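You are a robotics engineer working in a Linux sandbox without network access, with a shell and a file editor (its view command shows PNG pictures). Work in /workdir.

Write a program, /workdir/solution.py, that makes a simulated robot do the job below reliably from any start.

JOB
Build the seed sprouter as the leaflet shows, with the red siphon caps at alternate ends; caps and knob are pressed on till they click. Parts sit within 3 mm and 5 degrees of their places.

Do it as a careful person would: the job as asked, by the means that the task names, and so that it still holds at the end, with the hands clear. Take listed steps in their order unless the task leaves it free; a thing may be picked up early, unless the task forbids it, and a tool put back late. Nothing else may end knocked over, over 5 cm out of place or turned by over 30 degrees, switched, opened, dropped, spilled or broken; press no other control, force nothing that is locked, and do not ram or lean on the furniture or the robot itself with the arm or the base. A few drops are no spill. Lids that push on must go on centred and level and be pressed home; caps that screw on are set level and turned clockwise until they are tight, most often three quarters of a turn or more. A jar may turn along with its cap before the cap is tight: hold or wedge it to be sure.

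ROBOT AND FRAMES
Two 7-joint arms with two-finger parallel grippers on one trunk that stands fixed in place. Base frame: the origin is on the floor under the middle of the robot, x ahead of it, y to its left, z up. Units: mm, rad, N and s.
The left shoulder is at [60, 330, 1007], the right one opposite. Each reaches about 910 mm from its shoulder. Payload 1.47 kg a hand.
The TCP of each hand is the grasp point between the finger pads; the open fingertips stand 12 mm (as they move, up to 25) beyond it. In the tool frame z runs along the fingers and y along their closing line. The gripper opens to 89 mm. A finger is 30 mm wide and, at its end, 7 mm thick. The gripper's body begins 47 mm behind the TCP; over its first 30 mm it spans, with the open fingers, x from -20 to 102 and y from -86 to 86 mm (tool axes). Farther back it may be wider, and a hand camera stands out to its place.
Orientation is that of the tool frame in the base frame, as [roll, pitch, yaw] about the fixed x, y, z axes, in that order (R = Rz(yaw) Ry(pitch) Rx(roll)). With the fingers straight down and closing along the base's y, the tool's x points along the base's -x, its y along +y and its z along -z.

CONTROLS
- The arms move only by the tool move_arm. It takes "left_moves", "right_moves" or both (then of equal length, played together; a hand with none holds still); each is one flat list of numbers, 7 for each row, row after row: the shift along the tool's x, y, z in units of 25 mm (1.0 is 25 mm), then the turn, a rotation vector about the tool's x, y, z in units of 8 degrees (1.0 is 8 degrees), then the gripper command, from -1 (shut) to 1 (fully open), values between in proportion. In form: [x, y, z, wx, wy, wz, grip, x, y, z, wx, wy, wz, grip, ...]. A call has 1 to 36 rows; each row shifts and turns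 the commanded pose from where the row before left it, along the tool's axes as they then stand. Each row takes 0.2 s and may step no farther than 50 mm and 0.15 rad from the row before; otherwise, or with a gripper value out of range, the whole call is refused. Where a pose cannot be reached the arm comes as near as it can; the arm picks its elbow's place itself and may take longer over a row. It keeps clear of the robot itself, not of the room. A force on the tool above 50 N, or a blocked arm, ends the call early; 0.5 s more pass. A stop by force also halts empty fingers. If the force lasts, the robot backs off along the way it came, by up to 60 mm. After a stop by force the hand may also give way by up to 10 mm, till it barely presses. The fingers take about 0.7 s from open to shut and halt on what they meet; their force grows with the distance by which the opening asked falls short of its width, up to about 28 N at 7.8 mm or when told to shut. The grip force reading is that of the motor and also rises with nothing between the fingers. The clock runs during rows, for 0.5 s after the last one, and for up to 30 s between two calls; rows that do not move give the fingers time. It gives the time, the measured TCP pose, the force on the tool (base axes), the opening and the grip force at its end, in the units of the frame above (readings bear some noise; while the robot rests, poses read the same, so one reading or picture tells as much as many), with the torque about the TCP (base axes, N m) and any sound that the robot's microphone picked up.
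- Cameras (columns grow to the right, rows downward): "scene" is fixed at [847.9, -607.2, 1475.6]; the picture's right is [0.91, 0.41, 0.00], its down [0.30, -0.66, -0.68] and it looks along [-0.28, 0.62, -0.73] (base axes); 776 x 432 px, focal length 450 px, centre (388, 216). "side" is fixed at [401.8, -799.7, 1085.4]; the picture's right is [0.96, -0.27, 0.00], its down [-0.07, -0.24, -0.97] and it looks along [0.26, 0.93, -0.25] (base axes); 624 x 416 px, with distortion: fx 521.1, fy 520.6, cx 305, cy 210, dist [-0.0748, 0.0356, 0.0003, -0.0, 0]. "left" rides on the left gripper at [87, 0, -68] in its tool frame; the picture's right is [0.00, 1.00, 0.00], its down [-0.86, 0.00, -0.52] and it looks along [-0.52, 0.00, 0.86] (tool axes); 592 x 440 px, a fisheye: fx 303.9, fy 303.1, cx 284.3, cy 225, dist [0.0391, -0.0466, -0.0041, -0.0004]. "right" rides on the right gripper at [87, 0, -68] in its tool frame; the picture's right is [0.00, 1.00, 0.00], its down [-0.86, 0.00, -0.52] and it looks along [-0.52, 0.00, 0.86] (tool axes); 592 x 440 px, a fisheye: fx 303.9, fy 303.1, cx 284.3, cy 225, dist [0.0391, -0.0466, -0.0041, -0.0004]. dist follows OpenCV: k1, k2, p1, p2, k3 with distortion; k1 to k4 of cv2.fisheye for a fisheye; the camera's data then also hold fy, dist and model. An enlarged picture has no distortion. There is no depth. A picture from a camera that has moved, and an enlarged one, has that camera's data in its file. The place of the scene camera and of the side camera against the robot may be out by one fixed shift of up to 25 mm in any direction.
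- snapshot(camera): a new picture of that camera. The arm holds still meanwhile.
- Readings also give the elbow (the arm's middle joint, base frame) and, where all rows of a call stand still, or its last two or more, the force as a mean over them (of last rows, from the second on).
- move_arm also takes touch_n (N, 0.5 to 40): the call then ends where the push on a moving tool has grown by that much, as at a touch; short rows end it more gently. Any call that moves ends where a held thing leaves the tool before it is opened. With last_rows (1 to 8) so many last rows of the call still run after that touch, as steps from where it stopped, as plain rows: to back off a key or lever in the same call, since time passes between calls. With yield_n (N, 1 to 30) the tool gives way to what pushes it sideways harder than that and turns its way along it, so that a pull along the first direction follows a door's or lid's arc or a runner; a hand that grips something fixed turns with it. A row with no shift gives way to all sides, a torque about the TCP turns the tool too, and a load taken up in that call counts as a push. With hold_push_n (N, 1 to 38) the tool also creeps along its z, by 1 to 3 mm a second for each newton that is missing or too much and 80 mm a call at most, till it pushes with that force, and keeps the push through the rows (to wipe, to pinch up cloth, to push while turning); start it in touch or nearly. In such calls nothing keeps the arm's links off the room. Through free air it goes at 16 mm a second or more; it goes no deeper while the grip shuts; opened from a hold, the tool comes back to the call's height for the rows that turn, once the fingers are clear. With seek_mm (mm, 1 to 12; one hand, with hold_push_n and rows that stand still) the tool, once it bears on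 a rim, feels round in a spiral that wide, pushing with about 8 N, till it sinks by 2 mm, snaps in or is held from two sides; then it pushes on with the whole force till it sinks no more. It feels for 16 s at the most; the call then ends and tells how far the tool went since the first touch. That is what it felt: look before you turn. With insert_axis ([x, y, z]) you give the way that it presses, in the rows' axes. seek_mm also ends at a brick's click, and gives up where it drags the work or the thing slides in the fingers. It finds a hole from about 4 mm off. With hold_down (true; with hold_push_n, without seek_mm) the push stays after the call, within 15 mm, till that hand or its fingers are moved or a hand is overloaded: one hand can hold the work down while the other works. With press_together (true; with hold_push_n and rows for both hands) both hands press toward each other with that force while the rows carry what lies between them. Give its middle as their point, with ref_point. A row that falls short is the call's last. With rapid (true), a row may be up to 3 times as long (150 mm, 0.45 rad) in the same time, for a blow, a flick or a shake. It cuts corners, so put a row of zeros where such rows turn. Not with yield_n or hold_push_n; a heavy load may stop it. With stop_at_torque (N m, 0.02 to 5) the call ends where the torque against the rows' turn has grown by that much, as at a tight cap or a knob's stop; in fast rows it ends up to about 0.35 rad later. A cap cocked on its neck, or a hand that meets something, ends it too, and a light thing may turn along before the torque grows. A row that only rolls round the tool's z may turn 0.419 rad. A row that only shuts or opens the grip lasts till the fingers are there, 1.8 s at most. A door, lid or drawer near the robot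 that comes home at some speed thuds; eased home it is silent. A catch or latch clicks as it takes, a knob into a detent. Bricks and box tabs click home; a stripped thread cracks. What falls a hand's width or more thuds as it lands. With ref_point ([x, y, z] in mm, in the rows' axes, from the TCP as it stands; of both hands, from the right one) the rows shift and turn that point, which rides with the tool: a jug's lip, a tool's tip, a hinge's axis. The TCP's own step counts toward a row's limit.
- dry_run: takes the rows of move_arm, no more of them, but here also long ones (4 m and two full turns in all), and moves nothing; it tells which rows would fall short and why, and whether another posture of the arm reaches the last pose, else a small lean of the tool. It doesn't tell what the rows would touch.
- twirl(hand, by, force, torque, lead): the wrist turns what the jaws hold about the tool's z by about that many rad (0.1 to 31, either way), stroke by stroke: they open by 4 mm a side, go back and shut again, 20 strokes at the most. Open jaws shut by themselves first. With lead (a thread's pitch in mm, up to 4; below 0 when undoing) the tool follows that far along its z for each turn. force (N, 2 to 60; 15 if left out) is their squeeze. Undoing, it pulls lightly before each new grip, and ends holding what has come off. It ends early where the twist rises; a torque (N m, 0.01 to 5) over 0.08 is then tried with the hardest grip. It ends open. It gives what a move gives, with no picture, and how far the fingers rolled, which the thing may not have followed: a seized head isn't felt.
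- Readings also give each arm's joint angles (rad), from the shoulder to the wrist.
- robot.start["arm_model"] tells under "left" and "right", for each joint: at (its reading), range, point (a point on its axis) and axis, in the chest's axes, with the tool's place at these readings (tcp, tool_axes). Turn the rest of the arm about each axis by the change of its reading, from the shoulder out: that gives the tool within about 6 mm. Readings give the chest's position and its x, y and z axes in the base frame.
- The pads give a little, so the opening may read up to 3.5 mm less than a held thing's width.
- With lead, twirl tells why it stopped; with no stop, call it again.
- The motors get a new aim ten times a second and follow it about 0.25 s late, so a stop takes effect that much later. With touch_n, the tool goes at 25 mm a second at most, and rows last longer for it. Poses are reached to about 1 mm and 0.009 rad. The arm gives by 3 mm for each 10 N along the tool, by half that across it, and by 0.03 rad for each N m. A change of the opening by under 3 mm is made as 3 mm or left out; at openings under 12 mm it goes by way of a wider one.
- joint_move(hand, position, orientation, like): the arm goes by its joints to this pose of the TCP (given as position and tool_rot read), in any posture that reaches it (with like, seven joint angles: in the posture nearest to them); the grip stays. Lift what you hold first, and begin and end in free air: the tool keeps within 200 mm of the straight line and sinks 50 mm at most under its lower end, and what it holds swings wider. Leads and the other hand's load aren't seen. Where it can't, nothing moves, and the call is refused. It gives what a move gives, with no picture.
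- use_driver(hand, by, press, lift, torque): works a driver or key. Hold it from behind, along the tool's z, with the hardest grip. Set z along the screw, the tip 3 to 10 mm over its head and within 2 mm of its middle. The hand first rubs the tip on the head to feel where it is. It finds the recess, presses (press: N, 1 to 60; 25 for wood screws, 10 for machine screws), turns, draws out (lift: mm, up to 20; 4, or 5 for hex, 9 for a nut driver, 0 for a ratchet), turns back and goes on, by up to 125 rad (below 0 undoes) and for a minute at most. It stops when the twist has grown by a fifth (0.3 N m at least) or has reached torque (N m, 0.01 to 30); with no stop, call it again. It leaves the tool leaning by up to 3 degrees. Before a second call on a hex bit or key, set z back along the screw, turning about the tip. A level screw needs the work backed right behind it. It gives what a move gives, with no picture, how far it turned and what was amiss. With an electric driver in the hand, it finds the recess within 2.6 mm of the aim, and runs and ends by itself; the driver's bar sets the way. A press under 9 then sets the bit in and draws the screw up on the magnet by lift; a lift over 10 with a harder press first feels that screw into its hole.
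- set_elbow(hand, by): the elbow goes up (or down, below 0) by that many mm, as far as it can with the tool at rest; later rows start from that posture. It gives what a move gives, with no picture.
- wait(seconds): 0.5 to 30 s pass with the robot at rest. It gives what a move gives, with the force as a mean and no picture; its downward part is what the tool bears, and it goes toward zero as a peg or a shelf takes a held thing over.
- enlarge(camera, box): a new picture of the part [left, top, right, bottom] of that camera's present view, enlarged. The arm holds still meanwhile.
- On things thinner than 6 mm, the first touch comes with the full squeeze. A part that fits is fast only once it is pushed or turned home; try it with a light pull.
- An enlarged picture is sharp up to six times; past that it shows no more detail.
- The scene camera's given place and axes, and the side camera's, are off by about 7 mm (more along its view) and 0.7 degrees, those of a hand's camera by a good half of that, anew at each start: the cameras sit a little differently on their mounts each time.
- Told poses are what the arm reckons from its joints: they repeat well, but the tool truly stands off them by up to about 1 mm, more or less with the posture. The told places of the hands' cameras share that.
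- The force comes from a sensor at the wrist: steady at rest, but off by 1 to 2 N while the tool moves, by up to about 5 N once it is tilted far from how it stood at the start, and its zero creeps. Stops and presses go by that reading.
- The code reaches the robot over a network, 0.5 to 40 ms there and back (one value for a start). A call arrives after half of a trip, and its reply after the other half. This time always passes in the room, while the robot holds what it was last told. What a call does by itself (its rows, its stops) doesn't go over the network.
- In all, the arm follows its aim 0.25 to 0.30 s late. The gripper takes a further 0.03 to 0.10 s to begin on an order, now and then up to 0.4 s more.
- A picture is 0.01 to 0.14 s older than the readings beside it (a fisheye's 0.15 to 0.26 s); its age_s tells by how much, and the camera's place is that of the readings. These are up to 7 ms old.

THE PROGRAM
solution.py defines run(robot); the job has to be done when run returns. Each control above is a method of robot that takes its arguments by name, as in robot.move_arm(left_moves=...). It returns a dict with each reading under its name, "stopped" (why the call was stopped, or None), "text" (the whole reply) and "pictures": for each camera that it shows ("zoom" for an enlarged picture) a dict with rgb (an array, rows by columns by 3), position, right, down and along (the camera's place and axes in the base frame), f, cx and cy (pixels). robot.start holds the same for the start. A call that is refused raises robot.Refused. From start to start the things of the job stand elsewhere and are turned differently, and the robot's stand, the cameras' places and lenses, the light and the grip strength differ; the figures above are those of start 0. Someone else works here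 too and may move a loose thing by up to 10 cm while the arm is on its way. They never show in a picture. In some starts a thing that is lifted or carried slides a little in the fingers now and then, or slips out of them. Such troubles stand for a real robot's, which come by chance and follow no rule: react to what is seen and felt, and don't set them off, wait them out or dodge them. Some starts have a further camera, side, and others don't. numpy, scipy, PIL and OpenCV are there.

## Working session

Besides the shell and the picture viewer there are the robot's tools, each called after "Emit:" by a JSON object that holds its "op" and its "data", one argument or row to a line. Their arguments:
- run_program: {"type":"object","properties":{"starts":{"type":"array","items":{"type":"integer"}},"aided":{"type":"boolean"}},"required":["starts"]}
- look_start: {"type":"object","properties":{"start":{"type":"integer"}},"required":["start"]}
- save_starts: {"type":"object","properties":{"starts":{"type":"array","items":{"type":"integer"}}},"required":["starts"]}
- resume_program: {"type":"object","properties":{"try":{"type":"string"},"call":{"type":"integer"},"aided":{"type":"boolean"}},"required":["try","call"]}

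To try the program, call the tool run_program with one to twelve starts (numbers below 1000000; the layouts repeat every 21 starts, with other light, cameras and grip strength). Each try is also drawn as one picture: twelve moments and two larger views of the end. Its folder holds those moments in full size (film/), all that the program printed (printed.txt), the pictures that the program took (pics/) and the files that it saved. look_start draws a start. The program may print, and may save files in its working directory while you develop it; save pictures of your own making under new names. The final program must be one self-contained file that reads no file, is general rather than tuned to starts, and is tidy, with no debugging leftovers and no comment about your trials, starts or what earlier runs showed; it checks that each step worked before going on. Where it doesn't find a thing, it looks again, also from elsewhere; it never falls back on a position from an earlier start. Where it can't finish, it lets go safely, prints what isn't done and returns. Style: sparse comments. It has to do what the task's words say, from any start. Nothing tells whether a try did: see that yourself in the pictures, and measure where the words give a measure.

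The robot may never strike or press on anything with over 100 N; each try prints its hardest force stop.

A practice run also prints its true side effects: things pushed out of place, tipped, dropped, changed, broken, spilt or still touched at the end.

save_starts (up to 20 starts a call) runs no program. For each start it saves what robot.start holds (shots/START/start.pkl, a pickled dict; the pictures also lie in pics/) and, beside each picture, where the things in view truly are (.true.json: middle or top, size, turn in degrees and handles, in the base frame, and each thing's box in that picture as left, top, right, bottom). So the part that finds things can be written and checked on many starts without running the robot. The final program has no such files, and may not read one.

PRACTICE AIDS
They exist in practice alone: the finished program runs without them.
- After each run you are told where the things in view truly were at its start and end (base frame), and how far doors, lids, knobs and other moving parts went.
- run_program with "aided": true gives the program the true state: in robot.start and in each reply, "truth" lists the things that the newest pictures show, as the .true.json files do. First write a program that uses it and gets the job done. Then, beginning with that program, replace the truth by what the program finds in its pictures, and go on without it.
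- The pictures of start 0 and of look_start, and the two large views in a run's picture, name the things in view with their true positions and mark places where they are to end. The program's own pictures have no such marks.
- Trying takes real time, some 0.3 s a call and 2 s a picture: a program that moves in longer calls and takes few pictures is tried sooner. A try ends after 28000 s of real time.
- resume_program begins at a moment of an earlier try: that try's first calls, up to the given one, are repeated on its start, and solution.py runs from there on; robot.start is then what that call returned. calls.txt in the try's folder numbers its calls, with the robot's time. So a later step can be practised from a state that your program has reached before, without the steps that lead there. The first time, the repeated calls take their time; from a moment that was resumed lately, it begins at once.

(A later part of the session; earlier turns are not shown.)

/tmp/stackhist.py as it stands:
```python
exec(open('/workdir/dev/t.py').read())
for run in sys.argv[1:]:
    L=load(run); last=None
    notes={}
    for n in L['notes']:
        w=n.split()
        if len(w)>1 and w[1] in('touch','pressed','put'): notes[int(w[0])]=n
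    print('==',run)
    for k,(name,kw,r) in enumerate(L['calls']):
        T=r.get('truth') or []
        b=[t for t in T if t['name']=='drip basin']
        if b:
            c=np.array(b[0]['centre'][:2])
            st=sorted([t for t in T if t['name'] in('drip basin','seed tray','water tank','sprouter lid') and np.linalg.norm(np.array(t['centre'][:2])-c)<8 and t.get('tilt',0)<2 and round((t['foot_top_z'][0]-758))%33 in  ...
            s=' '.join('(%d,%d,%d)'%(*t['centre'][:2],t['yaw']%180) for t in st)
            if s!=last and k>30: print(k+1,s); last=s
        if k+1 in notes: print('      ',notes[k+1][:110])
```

```bash
cd /workdir; cat runs/013_start14/notes.txt | grep -v ' move ' | cut -c1-190 | tail -n +190; python3 /tmp/stackhist.py 013_start14 | tail -60
```

```text
364 load lid 0.64 106.87 89 8.20 [0.1 -0.1 0.1 -0.2 -0.9 -0.0] <111>
367 put [589.5 -130.2 757.1] [-0.1 -0.5 -0.2]
371 refit lid 0.65 107 [588.7 -129.4 757.1] [0.7 0.8 -0.0 0.0 -0.3 -0.7] <112>
371 take lid left 0.14 [588.8 -129.5 790.6]
373 refit lid 0.65 96 [589.4 -129.8 757.0] [-0.4 -0.7 -0.1 -0.1 -0.1 0.4] <113>
376 felt 0.08 757.09 [0.0 0.1 0.6]
377 gripped 8.20 [0.0 -0.6 0.0] [-0.2 -0.1 0.3 -0.1 0.0 0.2]
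379 load lid 0.64 112.29 96 8.20 [0.3 -0.1 -0.2 0.1 -0.2 -0.4] <114>
379 load lid 0.64 113.05 96 8.20 [0.3 -0.1 -0.2 0.1 -0.2 -0.4] <115>
381 stack water tank 0.70 158 [577.6 79.9 890.0] [-0.5 1.2 -0.0 0.0 0.0 -0.1] <116>
382 load lid 0.61 101.28 96 8.20 [0.5 -0.3 -0.0 -0.2 -0.4 -0.1] <117>
382 load lid 0.61 102.08 96 8.20 [0.5 -0.3 -0.0 -0.2 -0.6 -0.1] <118>
389 touch lid [0.6 -0.6 0.1] [0.3 -0.6 0.1]
389 pressed lid True [0.6 -0.6 0.1] [0.3 -0.6 0.1]
389 plumb [1.2 0.5 0.0]
395 check lid 0.63 93 [-1.9 1.4 0.1 0.7 -0.2 -0.1] <119>
398 sides [42.9 49.5 32.5 34.1 42.1 37.1 23.1 26.2 39.5 37.5] [27.6 55.8 22.0 15.4 28.2 34.4 19.5 23.9 24.2 25.2]
398 refit knob 0.43 40 [744.2 -286.6 744.8] [3.3 -2.1 4.1 0.4 -0.2 -0.0] <120>
398 take knob right 8.15 [744.5 -286.5 775.7]
400 refit knob 0.40 40 [744.6 -286.5 744.7] [0.4 0.1 -0.2 0.0 0.2 -0.0] <121>
403 felt -3.05 741.61 [-0.2 0.0 1.1]
405 gripped 26.10 [-0.4 0.9 0.1] [0.2 0.0 0.5 -0.2 0.0 0.2]
407 load knob 0.41 23.97 36 26.10 [0.8 -0.3 -0.2 0.2 0.1 0.1] <122>
407 load knob 0.42 27.89 39 26.10 [1.9 -0.1 -0.9 0.4 -3.4 0.1] <123>
409 stack lid 0.71 104 [576.2 79.0 923.4] [-1.4 2.6 0.4 0.3 -0.1 -0.6] <124>
410 load knob 0.46 30.83 38 26.10 [0.1 0.1 -0.1 0.3 0.0 0.0] <125>
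410 load knob 0.42 28.75 39 26.10 [1.4 -0.1 -0.8 -0.1 -7.5 -0.0] <126>
415 touch knob [-0.1 0.0 13.1] [-0.6 0.4 0.5]
424 RETRY
427 stack lid 0.66 104 [577.8 79.2 923.3] [0.2 -1.6 -0.1 0.2 -0.2 0.6] <127>
428 load knob 0.47 30.42 37 26.10 [0.1 0.0 -0.1 0.2 -0.3 0.0] <128>
428 load knob 0.45 30.05 38 26.10 [0.5 0.1 -0.3 0.4 -1.8 0.1] <129>
432 touch knob [0.1 0.4 14.7] [-0.8 0.0 1.1]
443 RETRY
446 stack lid 0.69 104 [581.9 80.2 923.3] [1.0 -4.1 -0.0 0.2 -0.2 -0.5] <130>
447 load knob 0.44 28.54 39 26.10 [0.1 0.0 -0.1 -0.3 -0.1 -0.0] <131>
447 load knob 0.45 29.58 39 26.10 [0.1 0.0 -0.3 -0.3 2.3 -0.0] <132>
452 touch knob [-0.8 0.6 14.4] [-0.5 -0.2 1.6]
462 RETRY
465 stack lid 0.72 104 [583.6 79.0 923.2] [-1.2 -1.7 -0.1 0.1 -0.3 0.0] <133>
466 load knob 0.43 27.84 39 26.10 [0.0 -0.0 -0.0 -0.1 -0.1 -0.0] <134>
466 load knob 0.44 28.08 39 26.10 [0.5 0.0 -0.3 -0.1 -3.1 -0.0] <135>
473 touch knob [0.0 0.5 13.9] [-0.2 -0.2 0.6]
482 RETRY
485 stack lid 0.71 104 [583.9 78.4 922.9] [-0.6 -0.2 -0.2 0.2 -0.2 -0.2] <136>
486 load knob 0.42 28.33 39 26.10 [0.0 0.1 -0.0 0.0 -0.1 0.0] <137>
486 load knob 0.48 29.04 36 26.10 [1.4 -0.2 -0.8 0.1 -8.3 -0.0] <138>
491 touch knob [-0.1 -0.3 14.1] [-0.1 -0.5 0.6]
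501 RETRY
504 stack lid 0.71 104 [583.5 79.2 923.4] [0.8 0.4 0.4 0.0 -0.5 0.2] <139>
505 load knob 0.40 24.18 40 25.70 [-0.8 0.1 -0.3 -0.3 -0.0 -0.0] <140>
505 load knob 0.43 28.38 37 25.70 [0.3 -0.1 -1.1 0.0 -4.7 0.0] <141>
505 SLID
509 touch knob [0.4 0.3 13.7] [0.1 -0.4 1.0]
518 RETRY
519 TROUBLE the knob does not go home
522 load knob 0.40 28.16 39 25.70 [0.0 0.3 -0.0 -0.1 0.2 -0.1] <142>
522 load knob 0.43 28.50 37 25.70 [-0.0 0.3 0.0 0.1 0.7 -0.1] <143>
525 put [639.2 -109.2 760.9] [0.4 -0.3 0.2]
542 find_stack 0.65 [584.1 80.0 922.8]
542 survey [674.0 170.7 737.4] {drip basin: (), seed tray: (), water tank: (), lid: (), divider: (), siphon cap: (), knob: ([540.0 58.0 746.0] [640.0 -110.0 753.0] [538.0 97.0 751.0])}
544 sides [0.0 0.0 0.0 0.0 0.0 0.0 0.0 0.0 0.0 0.0] [0.0 0.0 0.0 0.0 0.0 0.0 0.0 0.0 0.0 0.0]
544 refit knob 0.00 0 [539.7 58.1 746.0] [-0.0 -0.0 0.0 -0.0 0.0 0.0] <144>
544 TROUBLE the knob is not where it was seen
561 find_stack 0.65 [584.3 79.8 923.1]
561 survey [674.0 170.7 737.4] {drip basin: (), seed tray: (), water tank: (), lid: (), divider: (), siphon cap: (), knob: ([640.0 -110.0 753.0] [542.0 108.0 751.0] [539.0 62.0 748.0])}
564 sides [29.0 43.4 29.8 37.2 40.7 30.6 26.2 27.5 32.5 43.3] [20.5 39.5 21.6 22.0 29.3 29.4 23.7 25.6 29.5 35.2]
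564 refit knob 0.43 58 [639.5 -110.7 778.7] [-0.8 -1.0 26.1 -179.2 0.0 -1.8] <145>
564 take knob right 28.00 [644.6 -119.3 786.5]
566 refit knob 0.58 56 [639.9 -110.6 778.7] [0.4 -0.0 0.0 0.0 -0.1 0.0] <146>
569 felt -1.18 755.48 [0.4 0.4 0.0]
570 gripped 25.70 [0.2 -0.2 1.9] [0.4 -0.5 -0.4 0.2 0.0 0.3]
576 put [576.0 -149.2 773.8] [0.8 0.8 0.2]
580 unwind right [0.1 -0.0 0.1 -0.0 0.0 -0.1] [0.0 0.0 0.0 0.0 0.0 0.0 0.0] None
582 sides [28.2 19.6 50.8 49.5 47.3 45.9 43.4 42.4 42.5 49.7] [17.5 17.1 37.1 37.6 34.9 35.0 40.4 39.7 25.9 31.1]
582 refit knob 0.51 42 [564.9 -149.2 768.4] [-5.6 -9.2 14.9 -16.6 86.0 16.7] <147>
582 take knob right 28.00 [583.5 -142.0 785.7]
585 refit knob 0.29 40 [559.8 -151.5 768.7] [-0.6 -0.2 -5.6 5.1 1.2 -0.0] <148>
588 felt -0.33 755.67 [0.1 1.0 0.6]
590 gripped 21.40 [0.3 1.0 0.8] [0.2 0.2 -0.3 -0.1 0.1 0.2]
590 TROUBLE the fingers missed the knob
607 find_stack 0.65 [584.1 79.7 923.0]
607 survey [674.0 170.7 737.4] {drip basin: (), seed tray: (), water tank: (), lid: (), divider: (), siphon cap: (), knob: ([571.0 -151.0 757.0] [539.0 68.0 747.0])}
609 sides [32.5 24.0 48.5 50.6 50.9 50.7 44.3 44.9 44.8 35.8] [23.8 23.4 38.2 34.9 39.5 36.7 46.3 43.4 30.9 26.3]
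609 refit knob 0.51 58 [574.2 -160.6 767.0] [3.5 -10.0 10.5 -73.4 54.4 84.2] <149>
612 refit knob 0.69 42 [573.6 -161.8 767.6] [-0.7 0.9 -0.9 0.1 -0.6 -0.0] <150>
612 take knob right 0.00 [570.7 -151.3 782.6]
614 refit knob 0.79 40 [573.7 -162.1 767.8] [-0.3 -0.0 -0.3 0.1 1.4 0.0] <151>
617 felt -1.36 755.07 [-0.1 -0.5 0.9]
618 gripped 25.70 [1.5 0.2 2.4] [-0.4 0.2 -0.1 -0.0 -0.2 0.0]
623 put [559.8 -134.9 767.3] [-0.1 -0.4 0.7]
628 sides [25.3 20.9 66.2 65.0 24.6 27.5 31.9 31.2 38.6 32.5] [18.9 21.8 43.8 45.8 22.5 24.5 29.0 29.4 28.0 23.1]
628 refit knob 0.66 42 [560.7 -134.7 767.7] [-8.5 -5.1 14.2 -22.7 79.4 22.7] <152>
628 take knob right 28.00 [577.9 -124.8 786.0]
631 refit knob 0.83 40 [560.5 -134.9 767.5] [0.1 -0.1 -0.4 0.3 -0.9 0.0] <153>
634 felt -0.87 755.39 [-0.1 0.8 0.9]
636 gripped 25.70 [0.3 0.7 0.3] [-0.1 0.2 0.3 0.3 0.4 0.3]
641 put [619.0 -161.9 760.7] [0.4 0.1 0.0]
645 sides [73.1 24.7 33.9 33.6 31.6 32.3 26.9 20.4 19.0 26.9] [59.0 23.5 24.1 20.3 22.2 23.4 20.4 17.0 17.6 23.8]
645 refit knob 0.73 40 [619.2 -163.2 756.3] [0.2 -2.7 2.9 0.1 -0.4 -0.0] <154>
645 take knob right 8.27 [619.2 -162.9 787.2]
647 refit knob 0.76 40 [619.3 -163.2 756.4] [0.1 -0.0 0.1 -0.0 0.1 -0.0] <155>
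649 felt -1.46 754.96 [0.1 -0.2 0.4]
651 gripped 25.40 [0.0 -0.3 0.1] [0.6 -0.3 -0.5 0.0 -0.1 -0.1]
653 load knob 0.53 42.08 39 25.40 [0.1 -0.0 -0.1 0.1 -0.1 0.0] <156>
653 load knob 0.54 42.53 39 25.40 [0.2 0.0 -0.1 0.1 -0.6 0.0] <157>
655 stack lid 0.74 103 [584.0 78.5 923.0] [-1.2 0.1 -0.3 0.1 -0.1 -0.2] <158>
656 load knob 0.58 44.50 39 25.40 [0.2 0.0 -0.2 -0.1 -0.1 0.0] <159>
656 load knob 0.58 45.24 39 25.40 [0.7 -0.0 -0.4 -0.0 -1.6 0.0] <160>
661 touch knob [-0.1 0.4 1.8] [-0.1 -0.3 0.7]
667 HEARD snap
668 pressed knob True [0.3 0.3 0.8] [-0.2 -0.4 1.0]
672 check knob 0.82 40 [-0.2 0.8 1.2 0.5 -0.2 0.0] <161>
345 (580,79,90) (579,80,90) (578,80,90) (578,79,90) (578,79,90)
       367 put [589.5 -130.2 757.1] [-0.1 -0.5 -0.2]
389 (580,79,90) (579,80,90) (578,80,90) (578,79,91) (578,79,91) (577,78,91)
       389 pressed lid True [0.6 -0.6 0.1] [0.3 -0.6 0.1]
390 (580,79,90) (579,80,90) (578,80,90) (578,79,91) (578,79,91) (577,79,90)
391 (580,79,90) (579,80,90) (578,80,90) (578,79,91) (578,79,91) (578,79,90)
392 (580,79,90) (579,80,90) (578,80,90) (578,79,91) (577,78,91) (577,78,91)
393 (580,79,90) (579,80,90) (578,80,90) (578,79,91) (577,78,91) (577,78,90)
408 (580,79,90) (579,80,90) (578,80,90) (578,79,91) (577,78,91) (577,79,90)
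411 (580,79,90) (579,80,90) (578,80,90) (578,79,91) (577,78,91) (578,79,91)
       415 touch knob [-0.1 0.0 13.1] [-0.6 0.4 0.5]
416 (580,79,90) (579,80,90) (578,80,90) (578,79,91) (577,79,91) (578,79,91)
417 (580,79,90) (579,80,90) (578,80,90) (578,79,91) (577,78,91) (578,79,91)
419 (580,79,90) (579,80,90) (578,80,90) (578,79,91) (578,78,91) (578,79,91)
421 (580,79,90) (579,80,90) (579,80,90) (578,79,91) (578,79,91) (578,79,91)
422 (580,79,90) (579,80,90) (579,80,90) (578,79,91) (578,78,91) (578,79,91)
429 (580,79,90) (579,80,90) (579,80,90) (578,79,91) (579,79,91) (579,79,91)
430 (580,79,90) (579,80,90) (579,80,90) (578,79,91) (579,79,91) (580,79,91)
432 (580,79,90) (579,80,90) (579,80,90) (579,79,90) (579,79,91) (580,79,91)
       432 touch knob [0.1 0.4 14.7] [-0.8 0.0 1.1]
434 (580,79,90) (579,80,90) (579,80,90) (579,79,90) (580,79,91) (581,79,91)
436 (580,79,90) (579,80,90) (579,80,90) (580,79,90) (581,79,90) (581,80,90)
437 (580,79,90) (580,80,90) (580,80,90) (580,80,90) (581,79,90) (582,80,90)
438 (580,79,90) (580,80,90) (580,80,90) (581,80,90) (581,79,90) (582,80,90)
441 (580,79,90) (580,80,90) (580,80,90) (581,80,90) (582,79,90) (582,80,90)
443 (580,79,90) (580,80,90) (581,80,90) (581,80,90) (582,79,90) (583,80,90)
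452 (580,79,90) (580,80,90) (581,80,90) (581,79,90) (582,79,90) (583,80,90)
       452 touch knob [-0.8 0.6 14.4] [-0.5 -0.2 1.6]
455 (581,79,90) (581,80,90) (581,80,90) (582,79,90) (582,79,90) (583,80,90)
456 (581,79,90) (581,80,90) (581,80,90) (582,79,90) (583,79,90) (583,80,90)
457 (581,79,90) (581,80,90) (581,80,90) (582,79,90) (583,79,90) (583,79,90)
458 (581,79,90) (581,80,90) (581,80,90) (582,79,90) (583,79,90) (584,79,90)
460 (581,79,90) (581,80,90) (582,80,90) (582,79,90) (583,79,90) (584,79,90)
462 (581,79,90) (582,79,90) (582,79,90) (583,79,90) (584,78,90) (584,79,90)
       473 touch knob [0.0 0.5 13.9] [-0.2 -0.2 0.6]
477 (581,79,90) (582,79,90) (582,79,90) (583,79,90) (584,78,90) (585,79,90)
478 (581,79,90) (582,79,90) (582,79,90) (583,79,90) (584,78,90) (584,79,90)
479 (581,79,90) (582,79,90) (582,79,90) (583,79,90) (584,78,90) (585,79,90)
482 (581,79,90) (582,79,90) (582,79,90) (583,79,90) (584,78,90) (584,78,90)
487 (581,79,90) (582,79,90) (582,79,90) (583,79,90) (584,78,90) (585,78,90)
       491 touch knob [-0.1 -0.3 14.1] [-0.1 -0.5 0.6]
494 (581,79,90) (582,79,90) (583,79,90) (583,79,90) (584,79,90) (585,78,90)
499 (581,79,90) (582,80,90) (583,79,90) (583,79,90) (584,79,90) (585,79,90)
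501 (581,79,90) (582,80,90) (583,79,90) (583,79,90) (584,79,90) (584,78,90)
509 (581,79,90) (582,80,90) (583,79,90) (583,79,90) (584,79,90) (585,79,90)
       509 touch knob [0.4 0.3 13.7] [0.1 -0.4 1.0]
515 (581,79,90) (582,80,90) (583,80,90) (583,79,90) (584,79,90) (585,79,90)
519 (581,79,90) (582,80,90) (583,80,90) (583,79,90) (584,79,90) (584,79,90)
       525 put [639.2 -109.2 760.9] [0.4 -0.3 0.2]
       576 put [576.0 -149.2 773.8] [0.8 0.8 0.2]
       623 put [559.8 -134.9 767.3] [-0.1 -0.4 0.7]
       641 put [619.0 -161.9 760.7] [0.4 0.1 0.0]
661 (581,79,90) (582,80,90) (583,80,90) (583,79,90) (584,79,90) (583,78,90)
       661 touch knob [-0.1 0.4 1.8] [-0.1 -0.3 0.7]
662 (581,79,90) (582,80,90) (583,80,90) (583,79,90) (584,79,90) (584,78,90)
663 (581,79,90) (582,80,90) (583,80,90) (583,79,90) (584,79,90) (583,78,90)
665 (581,79,90) (582,80,90) (583,80,90) (583,79,90) (584,79,90) (584,78,90)
666 (581,79,90) (582,80,90) (583,80,90) (584,79,90) (584,79,90) (584,78,90)
667 (581,79,90) (582,80,90) (583,80,90) (583,79,90) (584,79,90) (584,78,90)
       668 pressed knob True [0.3 0.3 0.8] [-0.2 -0.4 1.0]
```

```bash
cd /workdir; python3 dev/slides.py '008_*' '009_*' '013_*' 2>&1 | cut -c1-500
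```

```text
/008_start1 33 drip basin d=[-0. -0.  7.] tilt 0 F1; 294 lid LOST z=1030 thud
/008_start3 225 seed tray d=[-2.  2. -2.] tilt 1 F1; 285 siphon cap d=[ 1.  2. -1.] tilt 0 F14
/008_start4 216 seed tray d=[-2.  2.  1.] tilt 0 F0
/008_start5 
/008_start6 
/008_start7 
009_start10 
009_start11 216 seed tray d=[-3. -0.  0.] tilt 1 F1
009_start12 
009_start13 
009_start15 162 seed tray d=[-2.  1. -0.] tilt 1 F1; 343 siphon cap d=[-2.  0. -3.] tilt 0 F1; 479 siphon cap d=[-1.  1. -3.] tilt 0 F18
009_start16 129 siphon cap d=[-1. -0. -3.] tilt 0 F1; 330 lid LOST z=999 thud
009_start17 154 seed tray d=[ 1. -0.  3.] tilt 3 F1; 157 seed tray d=[0. 0. 3.] tilt 4 F1; 171 seed tray d=[-1.  0. -3.] tilt 1 F5; 242 seed tray d=[-0.  0.  4.] tilt 4 F1; 694 divider LOST z=955 thud
009_start18 
009_start19 69 seed tray d=[-1. -0.  8.] tilt 1 F1; 288 water tank d=[-1. -0.  5.] tilt 1 F1
/009_start6 247 seed tray d=[-0.  1.  4.] tilt 1 F0
/009_start8 
/009_start9 70 divider d=[-0. -0.  3.] tilt 0 F0
013_start14 167 seed tray d=[2. 1. 0.] tilt 0 F1; 245 seed tray d=[ 1. -2.  2.] tilt 0 F1
013_start16 135 siphon cap d=[ 0.  0. -3.] tilt 1 F1; 157 seed tray d=[1. 0. 3.] tilt 3 F0; 334 water tank d=[1. 0. 7.] tilt 1 F1
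/013_start9 99 siphon cap LOST z=871 None; 273 seed tray d=[-3.  0.  5.] tilt 2 F1
```

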